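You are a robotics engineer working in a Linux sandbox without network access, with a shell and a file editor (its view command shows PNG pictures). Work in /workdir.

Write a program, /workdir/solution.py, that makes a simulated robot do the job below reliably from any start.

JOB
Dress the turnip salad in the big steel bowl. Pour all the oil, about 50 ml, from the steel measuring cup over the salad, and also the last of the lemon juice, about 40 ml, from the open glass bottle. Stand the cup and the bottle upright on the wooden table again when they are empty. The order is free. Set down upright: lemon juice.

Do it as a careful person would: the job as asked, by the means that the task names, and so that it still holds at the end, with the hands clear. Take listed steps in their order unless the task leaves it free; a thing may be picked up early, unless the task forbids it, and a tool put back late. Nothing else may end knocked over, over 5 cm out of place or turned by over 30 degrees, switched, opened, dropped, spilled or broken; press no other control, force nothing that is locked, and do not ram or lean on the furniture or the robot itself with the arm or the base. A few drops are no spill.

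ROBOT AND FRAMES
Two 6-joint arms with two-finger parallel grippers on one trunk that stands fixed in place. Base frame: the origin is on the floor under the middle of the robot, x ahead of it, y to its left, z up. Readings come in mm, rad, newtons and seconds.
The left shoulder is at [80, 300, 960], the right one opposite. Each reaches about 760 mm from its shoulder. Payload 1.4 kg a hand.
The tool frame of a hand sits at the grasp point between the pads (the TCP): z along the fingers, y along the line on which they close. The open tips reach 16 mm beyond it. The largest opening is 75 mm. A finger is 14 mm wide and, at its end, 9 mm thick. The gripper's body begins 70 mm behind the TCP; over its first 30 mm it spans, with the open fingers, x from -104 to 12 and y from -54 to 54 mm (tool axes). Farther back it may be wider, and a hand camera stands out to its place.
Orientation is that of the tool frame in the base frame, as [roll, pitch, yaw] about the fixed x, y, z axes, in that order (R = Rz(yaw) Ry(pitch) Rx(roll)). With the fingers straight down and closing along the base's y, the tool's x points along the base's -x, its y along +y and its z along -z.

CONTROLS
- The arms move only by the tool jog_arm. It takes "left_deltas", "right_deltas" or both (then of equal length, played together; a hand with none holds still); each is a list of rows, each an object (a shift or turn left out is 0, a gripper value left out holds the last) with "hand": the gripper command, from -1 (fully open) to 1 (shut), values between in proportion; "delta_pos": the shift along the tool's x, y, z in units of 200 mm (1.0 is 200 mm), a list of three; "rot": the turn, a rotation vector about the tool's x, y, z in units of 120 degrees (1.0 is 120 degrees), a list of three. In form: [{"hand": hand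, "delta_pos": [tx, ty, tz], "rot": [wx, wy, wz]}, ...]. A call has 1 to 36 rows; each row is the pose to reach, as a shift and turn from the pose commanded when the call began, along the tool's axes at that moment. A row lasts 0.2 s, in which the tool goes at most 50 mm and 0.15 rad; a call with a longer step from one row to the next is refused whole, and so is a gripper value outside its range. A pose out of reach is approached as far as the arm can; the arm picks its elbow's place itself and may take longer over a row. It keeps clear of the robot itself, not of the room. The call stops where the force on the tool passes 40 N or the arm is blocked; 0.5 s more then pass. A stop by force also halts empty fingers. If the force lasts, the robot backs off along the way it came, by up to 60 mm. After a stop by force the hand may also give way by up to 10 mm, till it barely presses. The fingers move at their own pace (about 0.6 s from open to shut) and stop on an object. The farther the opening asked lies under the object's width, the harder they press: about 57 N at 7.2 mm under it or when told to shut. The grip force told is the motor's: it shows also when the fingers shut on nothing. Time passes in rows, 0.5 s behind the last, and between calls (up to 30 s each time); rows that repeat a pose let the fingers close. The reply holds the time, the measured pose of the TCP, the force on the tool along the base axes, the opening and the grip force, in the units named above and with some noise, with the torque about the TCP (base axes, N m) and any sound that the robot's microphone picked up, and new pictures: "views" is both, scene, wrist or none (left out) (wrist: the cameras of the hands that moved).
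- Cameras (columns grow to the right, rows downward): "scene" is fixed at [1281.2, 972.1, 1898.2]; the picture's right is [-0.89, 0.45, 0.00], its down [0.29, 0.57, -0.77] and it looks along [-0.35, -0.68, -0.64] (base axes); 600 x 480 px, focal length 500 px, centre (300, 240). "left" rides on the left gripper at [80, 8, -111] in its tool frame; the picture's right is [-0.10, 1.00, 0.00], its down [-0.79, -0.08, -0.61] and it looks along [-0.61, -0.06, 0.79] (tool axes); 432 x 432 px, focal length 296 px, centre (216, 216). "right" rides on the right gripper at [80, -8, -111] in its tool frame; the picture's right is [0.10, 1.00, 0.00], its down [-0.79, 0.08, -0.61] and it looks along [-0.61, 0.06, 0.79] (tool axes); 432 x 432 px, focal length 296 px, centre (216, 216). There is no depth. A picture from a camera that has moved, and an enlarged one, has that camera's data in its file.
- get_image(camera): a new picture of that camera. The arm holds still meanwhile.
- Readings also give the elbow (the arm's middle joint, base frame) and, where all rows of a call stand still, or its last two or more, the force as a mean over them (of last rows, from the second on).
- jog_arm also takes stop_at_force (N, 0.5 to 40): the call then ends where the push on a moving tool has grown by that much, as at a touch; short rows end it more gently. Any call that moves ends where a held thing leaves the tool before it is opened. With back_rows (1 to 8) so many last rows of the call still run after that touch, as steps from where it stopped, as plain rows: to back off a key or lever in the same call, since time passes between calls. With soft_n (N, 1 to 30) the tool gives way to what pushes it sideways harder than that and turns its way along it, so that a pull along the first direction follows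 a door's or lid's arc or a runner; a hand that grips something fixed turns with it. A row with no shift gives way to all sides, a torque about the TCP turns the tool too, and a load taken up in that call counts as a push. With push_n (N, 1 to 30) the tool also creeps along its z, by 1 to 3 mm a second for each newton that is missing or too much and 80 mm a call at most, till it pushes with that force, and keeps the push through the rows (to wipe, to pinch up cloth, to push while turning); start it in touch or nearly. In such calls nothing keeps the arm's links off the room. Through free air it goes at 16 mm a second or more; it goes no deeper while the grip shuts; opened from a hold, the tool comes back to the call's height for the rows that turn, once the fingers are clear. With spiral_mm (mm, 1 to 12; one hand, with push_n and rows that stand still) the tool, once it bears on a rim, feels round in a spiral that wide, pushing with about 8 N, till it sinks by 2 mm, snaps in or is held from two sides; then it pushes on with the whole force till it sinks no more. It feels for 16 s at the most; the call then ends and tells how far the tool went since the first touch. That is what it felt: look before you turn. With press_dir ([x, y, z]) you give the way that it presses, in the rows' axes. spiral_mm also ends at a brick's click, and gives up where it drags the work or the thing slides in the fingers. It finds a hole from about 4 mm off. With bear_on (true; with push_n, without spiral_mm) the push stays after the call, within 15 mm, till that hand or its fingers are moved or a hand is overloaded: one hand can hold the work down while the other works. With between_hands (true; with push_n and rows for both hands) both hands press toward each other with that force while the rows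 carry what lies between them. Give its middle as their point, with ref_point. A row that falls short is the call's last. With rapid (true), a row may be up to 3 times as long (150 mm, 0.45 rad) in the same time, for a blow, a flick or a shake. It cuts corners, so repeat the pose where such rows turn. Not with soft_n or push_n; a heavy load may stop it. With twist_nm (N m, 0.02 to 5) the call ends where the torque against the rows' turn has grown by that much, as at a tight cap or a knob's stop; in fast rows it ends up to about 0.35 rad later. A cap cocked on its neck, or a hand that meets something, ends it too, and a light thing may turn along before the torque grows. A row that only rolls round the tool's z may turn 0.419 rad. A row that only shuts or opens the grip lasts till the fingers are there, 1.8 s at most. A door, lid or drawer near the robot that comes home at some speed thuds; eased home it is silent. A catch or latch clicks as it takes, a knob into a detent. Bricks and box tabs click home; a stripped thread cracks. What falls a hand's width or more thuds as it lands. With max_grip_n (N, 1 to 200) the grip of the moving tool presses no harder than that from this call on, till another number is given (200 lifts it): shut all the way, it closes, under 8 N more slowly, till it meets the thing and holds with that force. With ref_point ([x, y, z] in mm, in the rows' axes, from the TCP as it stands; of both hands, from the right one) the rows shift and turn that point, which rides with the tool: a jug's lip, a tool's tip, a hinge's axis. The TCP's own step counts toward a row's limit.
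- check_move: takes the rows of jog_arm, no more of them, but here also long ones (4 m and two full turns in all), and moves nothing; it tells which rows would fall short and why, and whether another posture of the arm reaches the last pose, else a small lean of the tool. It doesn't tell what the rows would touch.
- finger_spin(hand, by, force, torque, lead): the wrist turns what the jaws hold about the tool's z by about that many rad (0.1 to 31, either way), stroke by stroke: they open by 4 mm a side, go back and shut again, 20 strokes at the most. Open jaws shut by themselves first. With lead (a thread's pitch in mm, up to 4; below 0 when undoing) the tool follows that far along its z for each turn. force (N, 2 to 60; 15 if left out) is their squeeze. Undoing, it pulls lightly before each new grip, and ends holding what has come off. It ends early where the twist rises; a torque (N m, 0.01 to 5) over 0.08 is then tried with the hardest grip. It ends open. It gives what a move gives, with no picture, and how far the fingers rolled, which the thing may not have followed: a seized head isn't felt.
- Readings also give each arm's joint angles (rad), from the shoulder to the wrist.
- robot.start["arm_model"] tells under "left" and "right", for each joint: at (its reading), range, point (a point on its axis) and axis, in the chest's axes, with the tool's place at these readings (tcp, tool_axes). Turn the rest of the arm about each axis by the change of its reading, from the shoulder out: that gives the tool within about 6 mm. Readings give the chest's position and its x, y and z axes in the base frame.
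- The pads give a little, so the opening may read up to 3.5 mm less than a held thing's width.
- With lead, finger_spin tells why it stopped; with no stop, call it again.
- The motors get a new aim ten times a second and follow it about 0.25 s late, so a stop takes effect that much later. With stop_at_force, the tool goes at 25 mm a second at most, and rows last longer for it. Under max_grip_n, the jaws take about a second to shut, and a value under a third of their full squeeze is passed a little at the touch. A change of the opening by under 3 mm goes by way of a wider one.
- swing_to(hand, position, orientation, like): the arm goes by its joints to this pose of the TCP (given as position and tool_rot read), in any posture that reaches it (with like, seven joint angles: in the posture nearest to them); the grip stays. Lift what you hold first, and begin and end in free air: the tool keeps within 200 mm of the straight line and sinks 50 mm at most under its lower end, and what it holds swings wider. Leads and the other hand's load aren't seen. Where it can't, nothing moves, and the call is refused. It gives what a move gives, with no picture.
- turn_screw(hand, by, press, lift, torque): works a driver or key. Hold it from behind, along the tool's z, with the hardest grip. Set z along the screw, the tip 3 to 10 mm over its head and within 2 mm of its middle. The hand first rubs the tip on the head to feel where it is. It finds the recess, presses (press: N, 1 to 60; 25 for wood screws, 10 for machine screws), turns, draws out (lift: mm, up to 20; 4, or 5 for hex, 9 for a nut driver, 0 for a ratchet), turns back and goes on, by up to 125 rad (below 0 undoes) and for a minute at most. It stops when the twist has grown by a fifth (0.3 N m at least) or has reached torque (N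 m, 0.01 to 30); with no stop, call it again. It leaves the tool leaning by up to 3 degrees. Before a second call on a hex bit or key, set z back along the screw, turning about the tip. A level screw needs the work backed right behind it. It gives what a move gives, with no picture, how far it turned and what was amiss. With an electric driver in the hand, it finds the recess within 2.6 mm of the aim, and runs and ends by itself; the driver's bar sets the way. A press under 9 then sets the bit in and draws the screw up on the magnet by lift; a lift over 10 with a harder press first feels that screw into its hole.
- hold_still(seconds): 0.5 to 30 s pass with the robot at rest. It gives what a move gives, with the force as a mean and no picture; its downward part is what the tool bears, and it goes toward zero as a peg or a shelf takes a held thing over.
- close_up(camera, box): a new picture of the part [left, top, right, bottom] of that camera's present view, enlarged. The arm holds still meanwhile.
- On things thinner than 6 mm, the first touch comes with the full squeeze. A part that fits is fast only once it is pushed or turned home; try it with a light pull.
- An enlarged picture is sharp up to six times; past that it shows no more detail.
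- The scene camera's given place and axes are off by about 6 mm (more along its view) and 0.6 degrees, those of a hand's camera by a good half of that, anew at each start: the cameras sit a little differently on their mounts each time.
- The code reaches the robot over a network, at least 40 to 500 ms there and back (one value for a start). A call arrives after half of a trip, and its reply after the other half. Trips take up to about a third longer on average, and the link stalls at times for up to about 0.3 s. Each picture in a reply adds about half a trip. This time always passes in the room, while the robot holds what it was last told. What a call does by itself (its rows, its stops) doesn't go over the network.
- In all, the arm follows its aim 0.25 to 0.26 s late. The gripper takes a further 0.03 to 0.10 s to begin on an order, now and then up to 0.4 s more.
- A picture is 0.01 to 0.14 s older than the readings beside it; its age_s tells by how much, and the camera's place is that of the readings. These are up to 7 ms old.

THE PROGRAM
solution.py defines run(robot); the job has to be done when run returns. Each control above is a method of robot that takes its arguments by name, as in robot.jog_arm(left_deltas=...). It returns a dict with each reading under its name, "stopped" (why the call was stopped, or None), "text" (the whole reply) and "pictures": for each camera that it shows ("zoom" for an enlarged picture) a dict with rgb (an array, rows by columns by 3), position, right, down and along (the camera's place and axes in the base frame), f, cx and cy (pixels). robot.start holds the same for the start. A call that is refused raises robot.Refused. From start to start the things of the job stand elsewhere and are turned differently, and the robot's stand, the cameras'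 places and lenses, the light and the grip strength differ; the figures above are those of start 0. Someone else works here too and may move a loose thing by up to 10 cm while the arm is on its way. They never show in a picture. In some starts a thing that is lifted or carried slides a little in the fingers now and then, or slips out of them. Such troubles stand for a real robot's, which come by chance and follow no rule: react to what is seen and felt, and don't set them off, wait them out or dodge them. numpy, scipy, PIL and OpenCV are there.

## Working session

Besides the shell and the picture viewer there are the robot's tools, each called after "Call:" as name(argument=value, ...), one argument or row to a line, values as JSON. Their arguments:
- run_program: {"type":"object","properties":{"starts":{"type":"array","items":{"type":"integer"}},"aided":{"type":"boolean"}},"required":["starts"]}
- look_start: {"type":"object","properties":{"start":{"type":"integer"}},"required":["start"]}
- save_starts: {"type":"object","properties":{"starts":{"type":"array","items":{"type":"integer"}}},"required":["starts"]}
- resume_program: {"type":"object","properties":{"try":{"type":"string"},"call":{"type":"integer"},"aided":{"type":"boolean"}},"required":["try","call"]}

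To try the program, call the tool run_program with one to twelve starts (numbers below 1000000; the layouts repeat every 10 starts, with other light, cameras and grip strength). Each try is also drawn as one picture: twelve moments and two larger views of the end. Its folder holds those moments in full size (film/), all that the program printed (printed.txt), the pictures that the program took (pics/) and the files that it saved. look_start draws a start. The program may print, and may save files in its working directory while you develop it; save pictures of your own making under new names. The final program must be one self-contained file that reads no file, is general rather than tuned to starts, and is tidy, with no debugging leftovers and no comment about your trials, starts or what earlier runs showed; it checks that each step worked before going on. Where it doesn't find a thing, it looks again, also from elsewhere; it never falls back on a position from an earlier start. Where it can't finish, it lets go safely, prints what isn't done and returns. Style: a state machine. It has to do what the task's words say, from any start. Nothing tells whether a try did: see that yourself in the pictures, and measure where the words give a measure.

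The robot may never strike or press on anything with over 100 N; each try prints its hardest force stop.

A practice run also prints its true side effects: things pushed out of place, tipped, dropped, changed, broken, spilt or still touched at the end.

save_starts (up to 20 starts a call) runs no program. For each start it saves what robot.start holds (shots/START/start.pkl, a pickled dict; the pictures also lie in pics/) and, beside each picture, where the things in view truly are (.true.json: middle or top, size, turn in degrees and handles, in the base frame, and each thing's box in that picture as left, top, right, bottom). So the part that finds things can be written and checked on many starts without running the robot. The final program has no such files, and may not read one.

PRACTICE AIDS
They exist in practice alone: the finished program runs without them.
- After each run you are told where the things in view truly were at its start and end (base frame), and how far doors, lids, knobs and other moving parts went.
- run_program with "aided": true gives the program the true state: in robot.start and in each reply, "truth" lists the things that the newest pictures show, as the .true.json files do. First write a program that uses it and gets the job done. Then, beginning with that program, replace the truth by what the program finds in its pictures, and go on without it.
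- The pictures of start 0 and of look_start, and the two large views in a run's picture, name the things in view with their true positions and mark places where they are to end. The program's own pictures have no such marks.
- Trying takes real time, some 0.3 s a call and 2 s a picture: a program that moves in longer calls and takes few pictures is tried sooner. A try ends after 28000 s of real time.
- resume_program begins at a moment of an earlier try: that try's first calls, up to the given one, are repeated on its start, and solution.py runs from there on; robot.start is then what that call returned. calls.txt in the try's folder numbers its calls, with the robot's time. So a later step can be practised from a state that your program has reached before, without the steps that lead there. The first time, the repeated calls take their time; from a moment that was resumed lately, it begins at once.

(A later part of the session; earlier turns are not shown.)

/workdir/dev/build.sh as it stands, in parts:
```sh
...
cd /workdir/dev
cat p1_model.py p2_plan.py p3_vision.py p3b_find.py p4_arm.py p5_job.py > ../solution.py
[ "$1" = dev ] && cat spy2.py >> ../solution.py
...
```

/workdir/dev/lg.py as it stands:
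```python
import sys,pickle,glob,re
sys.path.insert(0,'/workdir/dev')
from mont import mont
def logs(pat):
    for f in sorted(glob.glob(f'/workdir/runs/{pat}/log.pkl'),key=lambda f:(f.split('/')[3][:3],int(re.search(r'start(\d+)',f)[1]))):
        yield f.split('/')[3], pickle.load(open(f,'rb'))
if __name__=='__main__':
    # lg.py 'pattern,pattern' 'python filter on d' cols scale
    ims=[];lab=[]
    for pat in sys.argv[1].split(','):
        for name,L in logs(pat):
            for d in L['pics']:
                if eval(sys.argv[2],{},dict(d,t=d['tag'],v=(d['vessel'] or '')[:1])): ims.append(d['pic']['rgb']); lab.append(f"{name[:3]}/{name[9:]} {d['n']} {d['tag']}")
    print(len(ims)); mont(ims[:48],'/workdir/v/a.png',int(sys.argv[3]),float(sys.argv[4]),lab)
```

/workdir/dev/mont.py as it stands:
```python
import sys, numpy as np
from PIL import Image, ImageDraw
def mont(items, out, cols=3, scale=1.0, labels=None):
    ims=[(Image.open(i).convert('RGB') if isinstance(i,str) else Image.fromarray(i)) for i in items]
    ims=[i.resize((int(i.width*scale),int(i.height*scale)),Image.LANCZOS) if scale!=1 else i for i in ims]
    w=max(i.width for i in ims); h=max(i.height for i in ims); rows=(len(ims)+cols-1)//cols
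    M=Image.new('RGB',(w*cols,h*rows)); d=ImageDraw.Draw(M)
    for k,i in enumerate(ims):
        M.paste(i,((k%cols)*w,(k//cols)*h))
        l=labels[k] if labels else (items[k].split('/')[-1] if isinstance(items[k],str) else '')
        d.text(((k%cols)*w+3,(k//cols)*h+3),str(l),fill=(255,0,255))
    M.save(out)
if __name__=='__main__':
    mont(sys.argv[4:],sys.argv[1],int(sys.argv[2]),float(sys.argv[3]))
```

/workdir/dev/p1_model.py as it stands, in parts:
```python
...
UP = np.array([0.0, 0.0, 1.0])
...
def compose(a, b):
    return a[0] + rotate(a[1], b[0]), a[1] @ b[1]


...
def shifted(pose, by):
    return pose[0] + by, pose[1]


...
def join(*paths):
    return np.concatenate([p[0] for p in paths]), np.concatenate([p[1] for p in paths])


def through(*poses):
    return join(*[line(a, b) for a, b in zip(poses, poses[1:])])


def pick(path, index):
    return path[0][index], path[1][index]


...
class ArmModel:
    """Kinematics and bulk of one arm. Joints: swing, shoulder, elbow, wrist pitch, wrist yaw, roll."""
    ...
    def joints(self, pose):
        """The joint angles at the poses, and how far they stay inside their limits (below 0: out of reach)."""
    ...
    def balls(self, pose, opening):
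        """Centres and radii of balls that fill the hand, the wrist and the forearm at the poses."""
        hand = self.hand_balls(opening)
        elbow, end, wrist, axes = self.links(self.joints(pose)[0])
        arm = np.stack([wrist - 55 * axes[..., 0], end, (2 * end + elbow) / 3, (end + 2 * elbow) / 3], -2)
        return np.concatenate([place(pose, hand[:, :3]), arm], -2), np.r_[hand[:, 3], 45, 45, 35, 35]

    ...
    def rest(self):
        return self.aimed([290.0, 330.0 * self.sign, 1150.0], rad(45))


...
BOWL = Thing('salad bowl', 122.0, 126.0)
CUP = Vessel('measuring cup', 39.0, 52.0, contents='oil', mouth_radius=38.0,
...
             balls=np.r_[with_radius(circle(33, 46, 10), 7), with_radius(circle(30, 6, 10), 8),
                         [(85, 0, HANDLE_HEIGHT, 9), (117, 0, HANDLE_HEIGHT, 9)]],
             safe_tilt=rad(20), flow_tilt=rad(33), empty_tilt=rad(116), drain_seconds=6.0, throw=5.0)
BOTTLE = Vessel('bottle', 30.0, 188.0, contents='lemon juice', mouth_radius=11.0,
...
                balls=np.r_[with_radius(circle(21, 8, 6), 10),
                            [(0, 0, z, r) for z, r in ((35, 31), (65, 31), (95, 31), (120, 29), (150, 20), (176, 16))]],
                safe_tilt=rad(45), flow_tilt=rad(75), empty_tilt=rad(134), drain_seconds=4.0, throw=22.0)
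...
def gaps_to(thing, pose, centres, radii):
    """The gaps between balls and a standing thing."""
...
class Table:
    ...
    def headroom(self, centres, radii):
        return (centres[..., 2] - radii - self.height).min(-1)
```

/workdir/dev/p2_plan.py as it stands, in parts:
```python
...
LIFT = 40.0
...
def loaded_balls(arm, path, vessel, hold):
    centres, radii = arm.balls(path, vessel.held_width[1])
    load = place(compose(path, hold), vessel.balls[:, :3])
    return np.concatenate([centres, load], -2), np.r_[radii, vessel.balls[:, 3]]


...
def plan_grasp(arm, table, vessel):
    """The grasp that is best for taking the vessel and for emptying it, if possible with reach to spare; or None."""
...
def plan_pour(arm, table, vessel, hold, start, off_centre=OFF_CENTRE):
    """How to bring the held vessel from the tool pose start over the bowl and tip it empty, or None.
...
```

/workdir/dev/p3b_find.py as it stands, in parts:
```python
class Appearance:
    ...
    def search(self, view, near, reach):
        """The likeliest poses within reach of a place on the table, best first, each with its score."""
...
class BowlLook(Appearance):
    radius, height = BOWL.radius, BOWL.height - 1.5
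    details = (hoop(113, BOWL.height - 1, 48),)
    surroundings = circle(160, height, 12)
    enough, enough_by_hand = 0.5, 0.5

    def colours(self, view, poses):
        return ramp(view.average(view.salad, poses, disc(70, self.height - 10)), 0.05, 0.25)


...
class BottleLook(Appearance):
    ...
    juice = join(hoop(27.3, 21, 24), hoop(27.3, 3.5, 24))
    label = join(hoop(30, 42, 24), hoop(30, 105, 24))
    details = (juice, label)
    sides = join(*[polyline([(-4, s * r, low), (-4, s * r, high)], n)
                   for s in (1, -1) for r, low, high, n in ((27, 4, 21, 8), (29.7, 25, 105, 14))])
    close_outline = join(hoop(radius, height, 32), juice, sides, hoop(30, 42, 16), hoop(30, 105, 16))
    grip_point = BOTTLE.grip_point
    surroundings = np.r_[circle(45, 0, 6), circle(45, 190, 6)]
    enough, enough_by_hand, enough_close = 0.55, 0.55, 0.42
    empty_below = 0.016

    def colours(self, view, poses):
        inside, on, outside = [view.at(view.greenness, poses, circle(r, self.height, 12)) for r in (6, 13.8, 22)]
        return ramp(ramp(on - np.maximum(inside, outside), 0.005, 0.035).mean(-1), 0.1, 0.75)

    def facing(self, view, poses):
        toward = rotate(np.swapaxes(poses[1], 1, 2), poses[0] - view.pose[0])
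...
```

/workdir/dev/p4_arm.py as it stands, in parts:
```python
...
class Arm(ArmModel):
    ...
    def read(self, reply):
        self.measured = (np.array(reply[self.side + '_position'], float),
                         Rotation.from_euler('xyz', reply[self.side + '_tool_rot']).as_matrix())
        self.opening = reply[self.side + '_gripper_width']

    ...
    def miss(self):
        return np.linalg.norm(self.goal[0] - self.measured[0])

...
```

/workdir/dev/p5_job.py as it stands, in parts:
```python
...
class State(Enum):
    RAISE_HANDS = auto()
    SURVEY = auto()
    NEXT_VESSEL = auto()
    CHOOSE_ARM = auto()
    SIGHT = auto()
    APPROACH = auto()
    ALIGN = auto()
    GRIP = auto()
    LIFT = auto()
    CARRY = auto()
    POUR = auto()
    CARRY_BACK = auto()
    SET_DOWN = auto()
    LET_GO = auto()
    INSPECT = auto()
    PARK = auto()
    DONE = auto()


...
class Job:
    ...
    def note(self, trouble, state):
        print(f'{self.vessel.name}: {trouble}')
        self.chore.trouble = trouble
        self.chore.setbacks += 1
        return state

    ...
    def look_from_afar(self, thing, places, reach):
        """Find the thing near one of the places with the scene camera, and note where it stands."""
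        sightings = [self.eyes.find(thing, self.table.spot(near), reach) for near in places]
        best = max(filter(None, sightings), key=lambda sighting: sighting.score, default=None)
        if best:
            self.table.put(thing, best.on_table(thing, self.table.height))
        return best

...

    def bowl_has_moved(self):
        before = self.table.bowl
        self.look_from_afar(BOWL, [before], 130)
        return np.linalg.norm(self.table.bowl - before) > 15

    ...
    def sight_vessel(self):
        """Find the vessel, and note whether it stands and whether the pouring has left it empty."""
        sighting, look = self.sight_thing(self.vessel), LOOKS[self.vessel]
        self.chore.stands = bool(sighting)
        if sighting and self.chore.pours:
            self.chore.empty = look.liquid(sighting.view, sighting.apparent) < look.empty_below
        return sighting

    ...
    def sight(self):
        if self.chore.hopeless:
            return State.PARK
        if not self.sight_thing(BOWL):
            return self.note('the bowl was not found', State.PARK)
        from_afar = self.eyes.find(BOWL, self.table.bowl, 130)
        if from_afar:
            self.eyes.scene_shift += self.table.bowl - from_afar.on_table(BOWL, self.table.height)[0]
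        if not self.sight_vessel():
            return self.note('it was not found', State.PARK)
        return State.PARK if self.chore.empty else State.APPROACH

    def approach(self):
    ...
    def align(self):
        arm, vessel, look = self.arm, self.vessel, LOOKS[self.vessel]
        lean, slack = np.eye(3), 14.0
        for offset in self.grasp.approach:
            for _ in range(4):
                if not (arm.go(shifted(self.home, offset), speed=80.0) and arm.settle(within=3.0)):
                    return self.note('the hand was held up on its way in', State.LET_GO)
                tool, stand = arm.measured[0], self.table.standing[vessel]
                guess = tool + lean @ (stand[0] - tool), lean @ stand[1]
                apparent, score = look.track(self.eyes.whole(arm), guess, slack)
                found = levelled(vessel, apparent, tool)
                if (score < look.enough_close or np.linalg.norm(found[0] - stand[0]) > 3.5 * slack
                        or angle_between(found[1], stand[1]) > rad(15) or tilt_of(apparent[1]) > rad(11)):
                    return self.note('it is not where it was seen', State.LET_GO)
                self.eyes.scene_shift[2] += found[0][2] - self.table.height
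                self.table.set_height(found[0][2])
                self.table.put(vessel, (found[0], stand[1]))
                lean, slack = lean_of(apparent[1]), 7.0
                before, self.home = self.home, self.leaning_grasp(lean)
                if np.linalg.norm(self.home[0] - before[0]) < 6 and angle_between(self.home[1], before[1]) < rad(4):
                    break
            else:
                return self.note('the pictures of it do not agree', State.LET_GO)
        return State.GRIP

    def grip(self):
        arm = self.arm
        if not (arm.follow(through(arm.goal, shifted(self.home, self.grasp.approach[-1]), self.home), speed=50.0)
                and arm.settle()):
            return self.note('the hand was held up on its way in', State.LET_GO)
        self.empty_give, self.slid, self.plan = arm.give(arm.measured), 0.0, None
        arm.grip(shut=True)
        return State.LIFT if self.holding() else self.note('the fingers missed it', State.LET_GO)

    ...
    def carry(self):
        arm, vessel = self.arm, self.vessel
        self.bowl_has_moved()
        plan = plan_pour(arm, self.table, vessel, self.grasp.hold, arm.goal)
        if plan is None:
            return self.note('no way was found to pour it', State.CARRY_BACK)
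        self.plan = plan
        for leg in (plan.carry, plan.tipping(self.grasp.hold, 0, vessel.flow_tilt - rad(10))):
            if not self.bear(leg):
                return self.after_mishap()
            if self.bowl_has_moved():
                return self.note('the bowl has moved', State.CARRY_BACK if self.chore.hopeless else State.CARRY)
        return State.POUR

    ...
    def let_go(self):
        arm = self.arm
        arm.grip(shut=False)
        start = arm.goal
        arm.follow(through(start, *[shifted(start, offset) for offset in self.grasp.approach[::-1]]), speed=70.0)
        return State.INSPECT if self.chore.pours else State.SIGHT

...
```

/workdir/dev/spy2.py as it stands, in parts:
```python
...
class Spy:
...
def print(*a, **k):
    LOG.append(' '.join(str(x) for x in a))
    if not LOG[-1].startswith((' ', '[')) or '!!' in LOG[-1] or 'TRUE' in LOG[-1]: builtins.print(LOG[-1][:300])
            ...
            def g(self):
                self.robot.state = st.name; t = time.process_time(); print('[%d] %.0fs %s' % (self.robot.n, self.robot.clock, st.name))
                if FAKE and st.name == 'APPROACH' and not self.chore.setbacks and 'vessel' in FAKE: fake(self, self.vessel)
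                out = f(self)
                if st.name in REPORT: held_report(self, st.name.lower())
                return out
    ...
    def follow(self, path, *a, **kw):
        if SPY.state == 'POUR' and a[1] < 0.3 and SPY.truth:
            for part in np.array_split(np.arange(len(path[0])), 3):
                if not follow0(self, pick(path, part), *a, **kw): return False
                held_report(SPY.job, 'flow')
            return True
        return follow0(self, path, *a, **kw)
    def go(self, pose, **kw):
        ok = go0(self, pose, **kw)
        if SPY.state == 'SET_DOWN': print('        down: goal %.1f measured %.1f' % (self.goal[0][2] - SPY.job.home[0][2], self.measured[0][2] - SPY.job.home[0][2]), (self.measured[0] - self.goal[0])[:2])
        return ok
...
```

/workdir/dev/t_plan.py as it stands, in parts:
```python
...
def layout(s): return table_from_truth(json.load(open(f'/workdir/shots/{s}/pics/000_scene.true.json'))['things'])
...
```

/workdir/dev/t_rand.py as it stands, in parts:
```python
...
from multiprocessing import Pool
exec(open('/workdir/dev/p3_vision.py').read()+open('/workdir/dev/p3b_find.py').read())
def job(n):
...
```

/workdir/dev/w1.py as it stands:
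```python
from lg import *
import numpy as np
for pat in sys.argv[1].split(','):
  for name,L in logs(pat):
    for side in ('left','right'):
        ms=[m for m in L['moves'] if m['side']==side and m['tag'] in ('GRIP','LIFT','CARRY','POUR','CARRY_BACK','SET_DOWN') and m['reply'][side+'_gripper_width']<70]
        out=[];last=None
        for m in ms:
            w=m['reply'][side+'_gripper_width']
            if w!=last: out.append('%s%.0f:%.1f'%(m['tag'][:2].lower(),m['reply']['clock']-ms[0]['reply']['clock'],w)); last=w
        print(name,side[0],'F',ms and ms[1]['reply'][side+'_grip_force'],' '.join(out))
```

View /workdir/v/b.png

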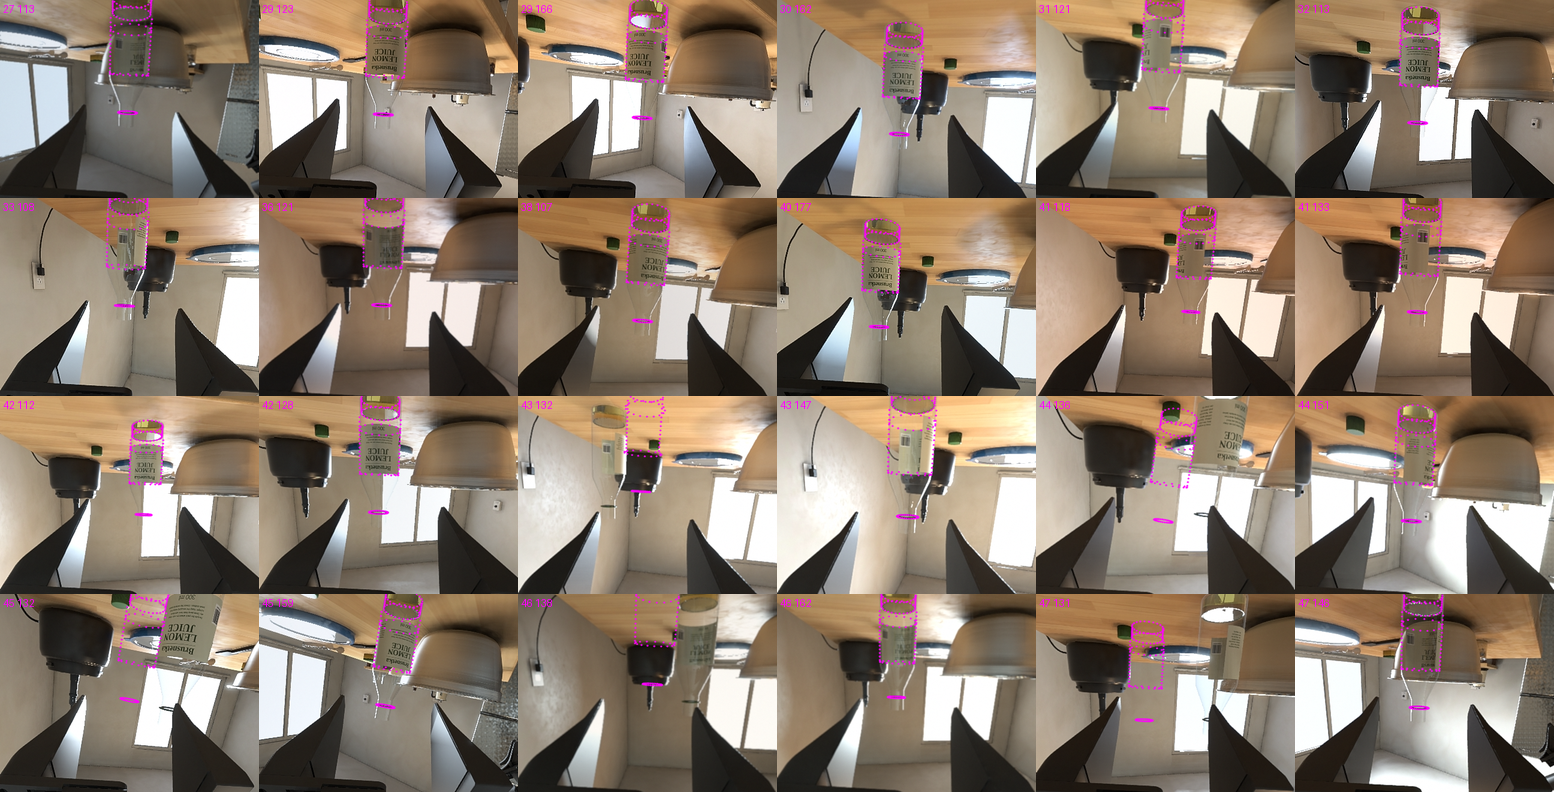

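```bash
cd /workdir/dev; python - <<'EOF'
def rep(a,b,n=1):
    global s
    assert s.count(a)==n,(a,s.count(a))
    s=s.replace(a,b)
s=open('p3b_find.py').read()
rep("enough, enough_by_hand = 0.5, 0.5","enough, enough_by_hand = 0.5, 0.62")
rep("= 0.55, 0.55, 0.42","= 0.55, 0.5, 0.38")
open('p3b_find.py','w').write(s)
s=open('p5_job.py').read()
rep("    GRIP = auto()\n","    BACK_OFF = auto()\n    GRIP = auto()\n")
rep('''    def bowl_has_moved(self):
        before = self.table.bowl
        self.look_from_afar(BOWL, [before], 130)
''','''    def glance_at(self, *things):
        """Bring the known places of the things up to date, as far as the scene camera shows them."""
        for thing in things:
            if thing in self.table.standing:
                self.look_from_afar(thing, [self.table.standing[thing][0]], 130)

    def bowl_has_moved(self):
        before = self.table.bowl
        self.glance_at(BOWL)
''')
rep('''        if not self.sight_vessel():
            return self.note('it was not found', State.PARK)
''','''        self.glance_at(CUP, BOTTLE)
        if not self.sight_vessel():
            return self.note('it was not found', State.PARK)
''')
rep('''                    return self.note('the hand was held up on its way in', State.LET_GO)
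''','''                    return self.note('the hand was held up on its way in', State.BACK_OFF)
''')
rep("'it is not where it was seen', State.LET_GO","'it is not where it was seen', State.BACK_OFF")
rep("'the pictures of it do not agree', State.LET_GO","'the pictures of it do not agree', State.BACK_OFF")
rep('''    def grip(self):
''','''    def back_off(self):
        self.arm.go(shifted(self.home, self.grasp.approach[0]), speed=70.0)
        self.glance_at(self.vessel)
        return State.SIGHT

    def grip(self):
''')
rep('''        arm, vessel = self.arm, self.vessel
        self.bowl_has_moved()
''','''        arm, vessel = self.arm, self.vessel
        self.glance_at(BOWL)
''',2)
rep('''        start = arm.goal
        arm.follow(through(start, *[shifted(start, offset) for offset in self.grasp.approach[::-1]]), speed=70.0)
''','''        away = through(arm.goal, *[shifted(arm.goal, offset) for offset in self.grasp.approach[::-1]])
        in_reach = np.cumprod(arm.joints(away)[1] > 0).sum()
        arm.follow(pick(away, slice(max(in_reach, 1))), speed=70.0)
''')
open('p5_job.py','w').write(s)
EOF
cat > t_gap.py <<'EOF'
from t_plan import *
from multiprocessing import Pool
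def job(a):
    s,v=a; v=(CUP,BOTTLE)[v]; arm=ArmModel('left' if v is CUP else 'right'); t=layout(s); g=plan_grasp(arm,t,v); at=compose(t.standing[v],g.tool)
    p=plan_pour(arm,t,v,g.hold,shifted(at,LIFT*UP)); o=BOTTLE if v is CUP else CUP; out=[]
    for path in (p.carry,p.tip):
        c,r=loaded_balls(arm,path,v,g.hold); out+= [gaps_to(x,t.standing[x],c,r).min() for x in (BOWL,o)]+[t.headroom(c,r).min()]
    other=ArmModel('right' if v is CUP else 'left'); oc,orr=other.balls(other.rest(),75); c,r=loaded_balls(arm,join(p.carry,p.tip),v,g.hold)
    out.append((np.linalg.norm(c[:,:,None]-oc,axis=-1)-r[:,None]-orr).min())
    return '%d %s carry bowl/other/table %3.0f %3.0f %3.0f  tip %3.0f %3.0f %3.0f  arm %3.0f'%(s,v.name[:3],*out)
if __name__=='__main__':
    with Pool(2) as P: print('\n'.join(P.map(job,[(s,v) for v in (0,1) for s in range(10)])))
EOF
OMP_NUM_THREADS=1 python t_gap.py
```

```text
0 mea carry bowl/other/table  45 282  49  tip  42 244 118  arm 205
1 mea carry bowl/other/table  45 258  49  tip  42 154 127  arm 252
2 mea carry bowl/other/table  45 123  49  tip  42 123 127  arm 254
3 mea carry bowl/other/table  44 291  49  tip  42 254 127  arm 174
4 mea carry bowl/other/table  43 203  48  tip  42  96 127  arm 140
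5 mea carry bowl/other/table  45 191  49  tip  42 108 127  arm 169
6 mea carry bowl/other/table  45 183  49  tip  42 148 127  arm 220
7 mea carry bowl/other/table  37 174  49  tip  42 131 127  arm 263
8 mea carry bowl/other/table  46 206  49  tip  42 153 127  arm 214
9 mea carry bowl/other/table  46 151  49  tip  42 108 127  arm 210
0 bot carry bowl/other/table  43 351  48  tip  42 273  79  arm 289
1 bot carry bowl/other/table  44 392  49  tip  42 304  83  arm 219
2 bot carry bowl/other/table  43 257  49  tip  42 231 104  arm 268
3 bot carry bowl/other/table  43 250  49  tip  42 204  80  arm 281
4 bot carry bowl/other/table  21 362  49  tip  42 264  95  arm 302
5 bot carry bowl/other/table  36 320  49  tip  42 261  85  arm 225
6 bot carry bowl/other/table  44 367  49  tip  42 279  87  arm 262
7 bot carry bowl/other/table  31 237  49  tip  42 159  87  arm 192
8 bot carry bowl/other/table  43 308  49  tip  42 234  87  arm 233
9 bot carry bowl/other/table  41 310  49  tip  42 251  90  arm 196
```

```bash
cd /workdir/dev; python w1.py '009_start2,009_start6,008_start*' | grep " l " | cut -c1-160; python w1.py '014_*' | grep " l " | cut -c1-160; grep -h "flow\|set_down\|grip  " ../runs/013_start24/log.txt | head -5 | sed 's/  */ /g' | cut -c1-190; python lg.py '013_start24,013_start33,013_start25' "t.startswith('held') and v=='m'" 4 0.7
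```

```text
009_start2 l F 59.0 gr0:16.5 ca14:1.5
009_start6 l F 55.5 gr0:17.6 ca10:0.1
008_start9 l F 54.2 gr0:17.4 po24:17.3 ca58:17.2
014_start40 l F 57.6 gr0:5.4 se10:5.3 gr52:5.2 po82:5.0 po85:4.9 ca117:5.0 se130:5.1 se132:5.0
014_start41 l F 53.6 gr0:6.2 ca8:6.1 po34:5.9 po39:5.8 po43:6.1
014_start42 l F 58.3 gr0:5.5 li2:5.4 ca15:5.1 po33:4.1 po46:4.0 po51:3.9 ca75:3.0
014_start43 l F 56.8 gr0:6.2 li4:6.4 ca12:5.6 po45:5.5 po64:4.4 po67:4.3 po70:3.7 ca76:3.4
014_start44 l F 58.8 gr0:7.3 ca15:7.2 po46:7.4 po49:7.3 ca76:6.2
014_start45 l F 51.0 gr0:5.8 ca9:5.7 po38:5.4 po40:5.3 po43:5.6
014_start46 l F 55.2 gr0:6.4 ca9:6.2 ca18:6.1 ca28:5.1 po39:5.0 po44:4.9 po49:5.1 se83:4.8
014_start47 l F 59.6 gr0:6.6 ca8:6.5 po31:6.4 po33:6.3 po50:6.2
 [45] grip miss [ 1.4 -0.8 0.5] sag [ 1.4 -0.2 3.8] w 7.0 tilt goal 2 read 2 true 4 true-read [-1.7 1.9 -0.6] lip-bowl [ -1.2 399. -73.9] gap 200
 [65] flow miss [ 0.5 -1.2 -5.8] sag [ -3.9 -0.3 -14.7] w 3.1 tilt goal 41 read 40 true 35 true-read [ 1.7 -12.2 -30.4] lip-bowl [-21.1 4. 46.3] gap 8
 [69] flow miss [-1.1 0.2 3.7] sag [ -0.1 -4.8 -21.3] w 2.1 tilt goal 77 read 78 true 75 true-read [ 8. -22.4 -17.8] lip-bowl [ 6. -25.3 38.5] gap 29
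 [73] flow miss [-0.7 0.8 2.7] sag [ 2. -1.2 -3. ] w 2.0 tilt goal 116 read 117 true 116 true-read [ 18. -18.4 0.9] lip-bowl [ 16. -19.4 73.5] gap 74
 [91] set_down miss [0.4 0.1 0.7] sag [-0.6 0.3 3.2] w 1.8 tilt goal 5 read 5 true 10 true-read [ 1.1 3.5 -26.9] lip-bowl [ -0.8 416.4 -75.1] gap 201
12
```

View /workdir/v/a.png

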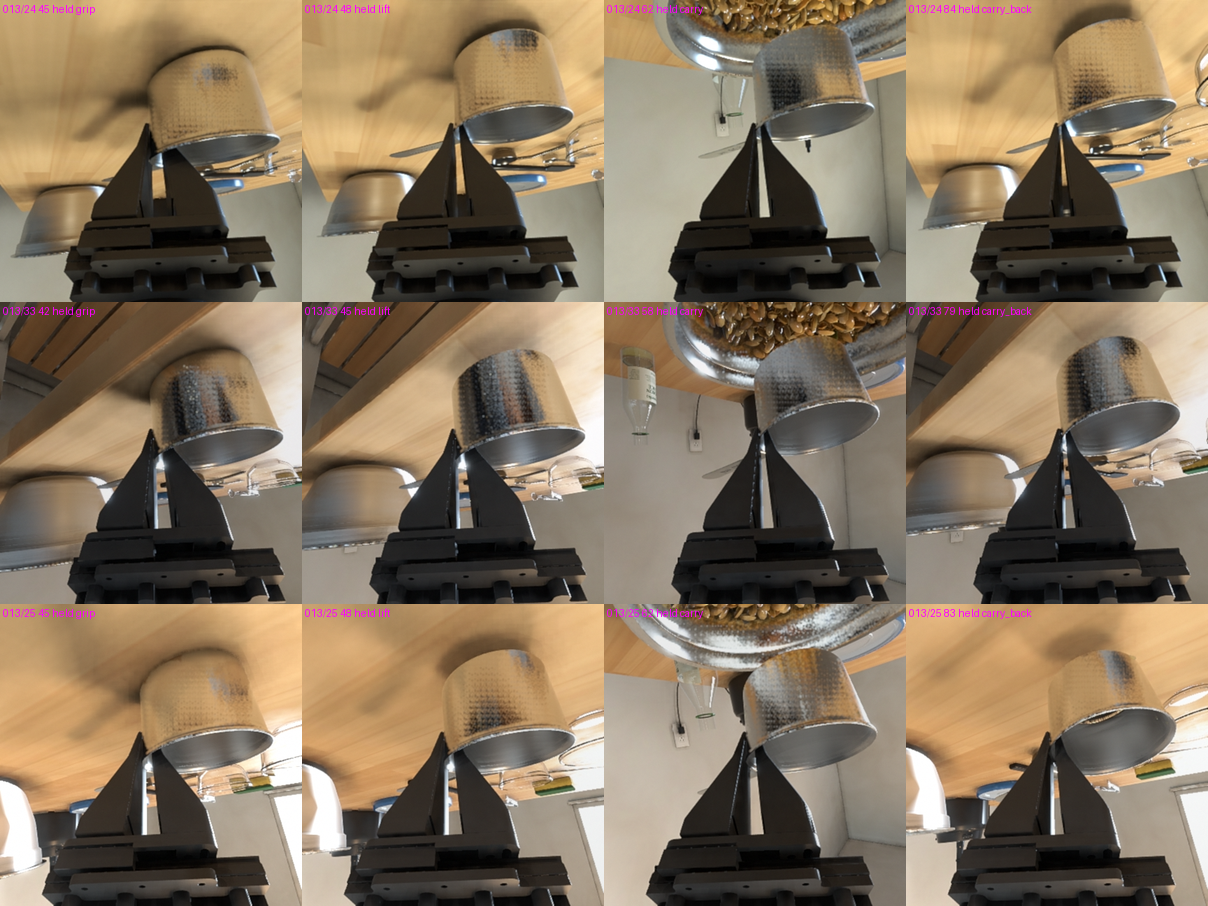

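```bash
cd /workdir/dev; python - <<'EOF'
import glob,re,numpy as np
rows={'cup':[],'bot':[]}
for f in sorted(glob.glob('/workdir/runs/01[234]_*/log.txt')):
    name=f.split('/')[3][:3]+'/'+f.split('/')[3][9:]; g=None; ca=None
    for l in open(f):
        m=re.search(r'\] (grip|carry|set_down) +miss.* w ([\d.]+) tilt goal (\d+) read (\d+) true (\d+) true-read \[(.*?)\]',l)
        if not m: continue
        w=float(m[2]); d=np.array(m[6].split(),float)
        if m[1]=='grip': g=(w,d); ca=None
        elif m[1]=='carry': ca=w
        elif g: rows['cup' if g[0]<20 else 'bot'].append((name,g[0],ca,w,round(d[2]-g[1][2]),int(m[5])))
print('cup (w grip, w before pour, w end, dz, tilt)'); print('; '.join('%s %.1f %s %.1f %d %d'%r for r in sorted(rows['cup'],key=lambda r:r[3])))
print('bottle dz',sorted(r[4] for r in rows['bot']),'tilt',sorted(r[5] for r in rows['bot']))
EOF
```

```text
cup (w grip, w before pour, w end, dz, tilt)
013/24 7.0 3.1 1.8 -26 10; 013/33 5.6 3.3 2.7 -15 3; 014/42 5.5 5.1 3.0 -1 13; 013/25 5.7 5.0 3.4 0 12; 014/43 6.2 5.6 3.4 -1 12; 012/24 8.5 6.2 3.6 -1 20; 012/29 7.2 3.8 3.7 0 15; 013/29 4.5 4.5 3.9 1 9; 013/38 6.0 4.6 4.3 -1 5; 013/30 4.7 4.7 4.6 0 2; 014/46 6.4 5.1 4.8 -3 5; 013/30 5.3 5.2 4.9 1 2; 014/40 5.2 5.2 5.0 -2 0; 012/21 7.0 5.9 5.1 0 12; 012/28 6.4 5.2 5.1 1 9; 013/36 6.8 6.5 5.1 -3 3; 012/20 6.3 6.2 5.2 1 8; 013/27 5.6 5.4 5.2 0 1; 013/31 5.6 5.5 5.3 -1 3; 014/40 5.4 5.4 5.3 -2 3; 013/32 5.9 5.9 5.6 0 2; 014/45 5.8 5.7 5.6 0 3; 012/23 6.9 6.3 5.7 2 12; 012/25 6.9 7.0 6.0 1 6; 014/41 6.2 6.1 6.1 -1 1; 012/22 6.5 6.3 6.2 1 6; 014/44 7.3 7.2 6.2 -1 3; 014/47 6.6 6.5 6.2 0 1; 012/26 7.1 7.0 6.5 0 5; 012/27 6.9 6.8 6.5 1 3
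bottle dz [-98, -21, -14, -7, -7, -5, -4, -2, -2, -1, -1, 0, 0, 0, 0, 0, 0, 0, 0, 0, 0, 0, 0, 1, 1, 1, 1, 1] tilt [1, 1, 1, 1, 1, 2, 2, 2, 2, 2, 2, 2, 2, 2, 2, 2, 2, 2, 2, 2, 2, 2, 2, 2, 3, 3, 5, 5]
```

```bash
cd /workdir/dev; ls; cat build.sh; wc -l p*.py; cat p1_model.py
```

```text
aided1.py
build.sh
camerr.pkl
collect.py
core.py
data.py
explore2.py
k.py
kin.py
lg.py
m1.py
m2.py
m3.py
m4.py
mont.py
o1.txt
old
p1_model.py
p2_plan.py
p3_vision.py
p3b_find.py
p4_arm.py
p5_job.py
show.py
spy.py
spy2.py
st.py
t2.py
t3.py
t_bot.py
t_empty.py
t_false.py
t_find.py
t_fit.py
t_fit2.py
t_fit3.py
t_gap.py
t_held.py
t_l4.py
t_lean.py
t_one.py
t_over.py
t_plan.py
t_rand.py
t_ring.py
t_spare.py
t_track.py
vis.py
w1.py
w2.py
#!/bin/sh
# build.sh [dev [CUP|BOTTLE]]
cd /workdir/dev
cat p1_model.py p2_plan.py p3_vision.py p3b_find.py p4_arm.py p5_job.py > ../solution.py
[ "$1" = dev ] && cat spy2.py >> ../solution.py
[ -n "$2" ] && echo "ONLY = $2" >> ../solution.py
python -m py_compile ../solution.py && rm -rf ../__pycache__ && wc -l ../solution.py
  318 p1_model.py
  280 p2_plan.py
  154 p3_vision.py
  231 p3b_find.py
  108 p4_arm.py
  348 p5_job.py
 1439 total
"""Dress the salad: pour the oil from the measuring cup and the lemon juice from the bottle.

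Lengths are in mm and angles in rad, in the robot's base frame. A pose is a pair (position, rotation).
"""
from dataclasses import dataclass
from enum import Enum, auto
from functools import cached_property
from itertools import product

import cv2
import numpy as np
from scipy import ndimage, sparse
from scipy.sparse.csgraph import dijkstra
from scipy.spatial.transform import Rotation

rad = np.radians
UP = np.array([0.0, 0.0, 1.0])


# ---------------------------------------------------------------- geometry

def turn(axis, angle):
    """Rotation matrices about the axis 'x', 'y' or 'z', for one angle or an array of them."""
    angle = np.asarray(angle, float)
    i = 'xyz'.index(axis)
    j, k = (i + 1) % 3, (i + 2) % 3
    R = np.zeros(angle.shape + (3, 3))
    R[..., i, i] = 1
    R[..., j, j] = R[..., k, k] = np.cos(angle)
    R[..., k, j] = np.sin(angle)
    R[..., j, k] = -np.sin(angle)
    return R


def rotate(R, v):
    return (R @ np.asarray(v, float)[..., None])[..., 0]


def place(pose, points):
    """Points (n, 3) of a frame, as seen from outside it; the pose may be an array of poses."""
    return pose[0][..., None, :] + points @ np.swapaxes(pose[1], -1, -2)


def compose(a, b):
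    return a[0] + rotate(a[1], b[0]), a[1] @ b[1]


def invert(pose):
    back = np.swapaxes(pose[1], -1, -2)
    return -rotate(back, pose[0]), back


def shifted(pose, by):
    return pose[0] + by, pose[1]


def unit(v):
    return v / np.maximum(np.linalg.norm(v, axis=-1, keepdims=True), 1e-9)


def circle(radius, z, n):
    a = np.arange(n) * 2 * np.pi / n
    return np.c_[radius * np.cos(a), radius * np.sin(a), np.full(n, float(z))]


def grid(*axes):
    return [a.ravel() for a in np.meshgrid(*axes, indexing='ij')]


def tilt_of(R):
    return np.arccos(np.clip(R[..., 2, 2], -1, 1))


def angle_between(Ra, Rb):
    return np.arccos(np.clip(((Ra * Rb).sum((-1, -2)) - 1) / 2, -1, 1))


def line(a, b, step=12.0, step_angle=0.06):
    """The poses on the straight way from a (left out) to b."""
    spin = Rotation.from_matrix(a[1].T @ b[1]).as_rotvec()
    n = int(np.ceil(max(np.linalg.norm(b[0] - a[0]) / step, np.linalg.norm(spin) / step_angle, 1)))
    f = np.arange(1, n + 1)[:, None] / n
    return a[0] + f * (b[0] - a[0]), a[1] @ Rotation.from_rotvec(f * spin).as_matrix()


def join(*paths):
    return np.concatenate([p[0] for p in paths]), np.concatenate([p[1] for p in paths])


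def through(*poses):
    return join(*[line(a, b) for a, b in zip(poses, poses[1:])])


def pick(path, index):
    return path[0][index], path[1][index]


def backward(path):
    return pick(path, slice(None, None, -1))


def lean_of(R):
    """The least rotation that takes the vertical to the frame's z."""
    return Rotation.from_rotvec(tilt_of(R) * unit(np.cross(UP, R[:, 2]))).as_matrix()


def ramp(value, low, high):
    return np.clip((value - low) / (high - low), 0, 1)


def best_apart(points, score, apart, count):
    """The indices of the points with the best scores, leaving out those close to a better one."""
    best, score = [], score.astype(float)
    while len(best) < count and np.isfinite(score.max()):
        best.append(np.argmax(score))
        score[np.linalg.norm(points - points[best[-1]], axis=1) < apart] = -np.inf
    return best


# ---------------------------------------------------------------- the arms

UPPER_ARM, FOREARM, WRIST_LINK, FOREARM_BEND = 264.0, 252.3, 74.0, 0.240
SHOULDER_OFFSET = 20.0
WRIST_TO_TCP = np.array([44.0, 0.0, 166.3])
JOINT_LOW = np.array([-2.58, -1.536, 0.035, -1.536, -1.536, -2.059])
JOINT_HIGH = np.array([2.58, 2.059, 3.054, 1.536, 1.536, 2.059])
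OPEN_WIDTH = 75.0


class ArmModel:
    """Kinematics and bulk of one arm. Joints: swing, shoulder, elbow, wrist pitch, wrist yaw, roll."""

    def __init__(self, side):
        self.side = side
        self.sign = 1.0 if side == 'left' else -1.0
        self.base = np.array([60.0, 300.0 * self.sign, 960.0])
        along = unit(np.array([-0.61, -0.06 * self.sign, 0.79]))
        right = unit(np.cross([-0.79, -0.08 * self.sign, -0.61], along))
        self.camera = np.array([80.0, 8.0 * self.sign, -111.0]), np.c_[right, np.cross(along, right), along]

    def joints(self, pose):
        """The joint angles at the poses, and how far they stay inside their limits (below 0: out of reach)."""
        wrist = pose[0] - pose[1] @ WRIST_TO_TCP - self.base
        swing = np.arctan2(wrist[..., 1], wrist[..., 0])
        M = turn('z', -swing) @ pose[1]
        pitch = (np.arctan2(M[..., 0, 2], M[..., 2, 2]) + np.pi / 2) % (2 * np.pi) - np.pi / 2
        yaw = -np.arcsin(np.clip(M[..., 1, 2], -1, 1))
        roll = np.arctan2(M[..., 1, 0], M[..., 1, 1])
        out = np.hypot(wrist[..., 0], wrist[..., 1]) - SHOULDER_OFFSET - WRIST_LINK * np.sin(pitch)
        up = wrist[..., 2] - WRIST_LINK * np.cos(pitch)
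        span = np.hypot(out, up)
        bend = np.arccos(np.clip((span ** 2 - UPPER_ARM ** 2 - FOREARM ** 2) / (2 * UPPER_ARM * FOREARM), -1, 1))
        shoulder = np.arctan2(out, up) - np.arctan2(FOREARM * np.sin(bend), UPPER_ARM + FOREARM * np.cos(bend))
        elbow = bend + FOREARM_BEND
        q = np.stack([swing, shoulder, elbow, pitch - shoulder - elbow, yaw, roll], -1)
        room = np.minimum(q - JOINT_LOW, JOINT_HIGH - q).min(-1)
        return q, np.minimum(room, (UPPER_ARM + FOREARM - span) / 150)

    def links(self, q):
        """The elbow, the forearm's end, the wrist's middle and the axes of the wrist link."""
        swing = turn('z', q[..., 0])
        shoulder = self.base + SHOULDER_OFFSET * swing[..., 0]
        elbow = shoulder + UPPER_ARM * (swing @ turn('y', q[..., 1]))[..., 2]
        end = elbow + FOREARM * (swing @ turn('y', q[..., 1] + q[..., 2] - FOREARM_BEND))[..., 2]
        axes = swing @ turn('y', q[..., 1] + q[..., 2] + q[..., 3])
        return elbow, end, end + WRIST_LINK * axes[..., 2], axes

    def pose(self, q):
        _, _, wrist, axes = self.links(q)
        R = axes @ turn('x', q[..., 4]) @ turn('z', q[..., 5])
        return wrist + R @ WRIST_TO_TCP, R

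    def hand_balls(self, opening):
        """Balls (x, y, z, radius) in the tool frame that fill the hand; the first six are the fingers' ends."""
        finger = [(0, 4, 10, 7), (-2, 6, -8, 9), (-6, 9, -28, 12), (-30, 8, -36, 10),
                  (-8, 17, -55, 15), (-45, 17, -55, 15), (-82, 12, -58, 12)]
        balls = [(x, s * (opening / 2 + y), z, r) for x, y, z, r in finger for s in (1, -1)]
        balls += [(x, y, -85, 16) for x in (-89, -46, -3) for y in (-39, 0, 39)]
        balls += [(-44, 0, -120, 33), (-44, 0, -160, 35), (20, 0, -115, 9), (50, 0, -113, 9),
                  (82, 8 * self.sign, -113, 20)]
        return np.array(balls, float)

    def balls(self, pose, opening):
        """Centres and radii of balls that fill the hand, the wrist and the forearm at the poses."""
        hand = self.hand_balls(opening)
        elbow, end, wrist, axes = self.links(self.joints(pose)[0])
        arm = np.stack([wrist - 55 * axes[..., 0], end, (2 * end + elbow) / 3, (end + 2 * elbow) / 3], -2)
        return np.concatenate([place(pose, hand[:, :3]), arm], -2), np.r_[hand[:, 3], 45, 45, 35, 35]

    def in_view(self, local):
        """Whether points, given in the hand camera's frame, lie in its picture and clear of the open fingers."""
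        depth = np.maximum(local[..., 2], 1.0)
        u, v = self.sign * local[..., 0] / depth, local[..., 1] / depth
        above = v < -0.14 - 0.05 * u + 0.85 * np.maximum(np.abs(u) - 0.33, 0)
        between = (np.abs(u - 0.015 - 0.06 * v) < 0.215 + 0.03 * v) & (v < 0.33)
        return (np.abs(u) < 0.72) & (v > -0.72) & (above | between) & (local[..., 2] > 20)

    def swing_path(self, a, b):
        """The way from pose a (left out) to pose b with all joints turning evenly."""
        qa, qb = self.joints(a)[0], self.joints(b)[0]
        n = int(np.ceil(np.abs(qb - qa).max() / 0.03)) + 1
        return self.pose(qa + np.arange(1, n + 1)[:, None] / n * (qb - qa))

    def aimed(self, position, pitch, yaw=0.0):
        """A pose with level jaws whose fingers point down (pitch 0) or are raised toward the heading yaw."""
        return np.asarray(position, float), turn('z', yaw) @ turn('y', np.pi - pitch)

    def rest(self):
        return self.aimed([290.0, 330.0 * self.sign, 1150.0], rad(45))


# ---------------------------------------------------------------- the things

HANDLE_END, HANDLE_HALF_WIDTH, HANDLE_HEIGHT = 126.0, 9.5, 50.0
CUP_TAPER = rad(3)
BOTTLE_SHOULDER = ((25, 35, 50, 57), (175, 152, 132, 115))      # its widths, and the heights where it has them
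CLUTTER_HEIGHT = 50.0
USUAL_TABLE_HEIGHT = 890.0


@dataclass(frozen=True, eq=False)
class Thing:
    """A thing's frame has the origin under its middle, z up and x along its handle."""
    name: str
    radius: float
    height: float


@dataclass(frozen=True, eq=False)
class Vessel(Thing):
    contents: str
    mouth_radius: float
    grip_point: np.ndarray
    slants: np.ndarray      # the fingers' angles from the vertical for grasping it, the firmest first
    held_width: tuple       # the least and the greatest opening of the gripper while it is held well
    balls: np.ndarray       # (x, y, z, radius) of balls that fill it
    safe_tilt: float        # nothing runs out up to this tilt, with a wide margin
    flow_tilt: float        # from here on it may run
    empty_tilt: float
    drain_seconds: float
    throw: float            # how far beyond the lip the stream lands


def with_radius(points, radius):
    return np.c_[points, np.full(len(points), float(radius))]


BOWL = Thing('salad bowl', 122.0, 126.0)
CUP = Vessel('measuring cup', 39.0, 52.0, contents='oil', mouth_radius=38.0,
             grip_point=np.array([0, 0, 50.0]), slants=rad([34, 40, 46, 52]), held_width=(1.0, 10.0),
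             balls=np.r_[with_radius(circle(33, 46, 10), 7), with_radius(circle(30, 6, 10), 8),
                         [(85, 0, HANDLE_HEIGHT, 9), (117, 0, HANDLE_HEIGHT, 9)]],
             safe_tilt=rad(20), flow_tilt=rad(33), empty_tilt=rad(116), drain_seconds=6.0, throw=5.0)
BOTTLE = Vessel('bottle', 30.0, 188.0, contents='lemon juice', mouth_radius=11.0,
                grip_point=np.array([0, 0, 82.0]), slants=rad([65, 60, 70]), held_width=(55.0, 62.0),
                balls=np.r_[with_radius(circle(21, 8, 6), 10),
                            [(0, 0, z, r) for z, r in ((35, 31), (65, 31), (95, 31), (120, 29), (150, 20), (176, 16))]],
                safe_tilt=rad(45), flow_tilt=rad(75), empty_tilt=rad(134), drain_seconds=4.0, throw=22.0)


def cylinder_distance(points, radius, height):
    side = np.linalg.norm(points[..., :2], axis=-1) - radius
    top = points[..., 2] - height
    return np.hypot(np.maximum(side, 0), np.maximum(top, 0)) + np.minimum(np.maximum(side, top), 0)


def handle_distance(points, radii):
    nearest = np.clip(points, [CUP.radius, -HANDLE_HALF_WIDTH, HANDLE_HEIGHT], [HANDLE_END, HANDLE_HALF_WIDTH, HANDLE_HEIGHT])
    return np.linalg.norm(points - nearest, axis=-1) - radii


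def gaps_to(thing, pose, centres, radii):
    """The gaps between balls and a standing thing."""
    local = (centres - pose[0]) @ pose[1]
    if thing is BOWL:
        width = np.interp(local[..., 2] + radii, [0, 50, 100], [88, 108, BOWL.radius])
        return cylinder_distance(local, width, BOWL.height) - radii
    if thing is BOTTLE:
        return np.minimum(cylinder_distance(local, BOTTLE.radius, 130), cylinder_distance(local, 17, BOTTLE.height)) - radii
    return np.minimum(cylinder_distance(local, CUP.radius, CUP.height) - radii, handle_distance(local, radii))


@dataclass
class Table:
    """The table's height, and the poses of the things known to stand on it."""
    height: float
    standing: dict

    @property
    def bowl(self):
        return self.standing[BOWL][0]

    @property
    def unknown_height(self):
        """How tall the things may be whose places are not known."""
        return max([CLUTTER_HEIGHT] + [thing.height for thing in (BOWL, CUP, BOTTLE) if thing not in self.standing])

    def spot(self, position):
        return np.r_[position[:2], self.height]

    def put(self, thing, pose):
        self.standing[thing] = self.spot(pose[0]), pose[1]

    def set_height(self, height):
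        self.height = height
        for thing, pose in self.standing.items():
            self.put(thing, pose)

    def clearance(self, centres, radii, skip=None):
        """The least gap between the balls and a standing thing."""
        gap = np.full(centres.shape[:-2], 1000.0)
        for thing, pose in self.standing.items():
            if thing is not skip:
                gap = np.minimum(gap, gaps_to(thing, pose, centres, radii).min(-1))
        return gap

    def headroom(self, centres, radii):
        return (centres[..., 2] - radii - self.height).min(-1)
```

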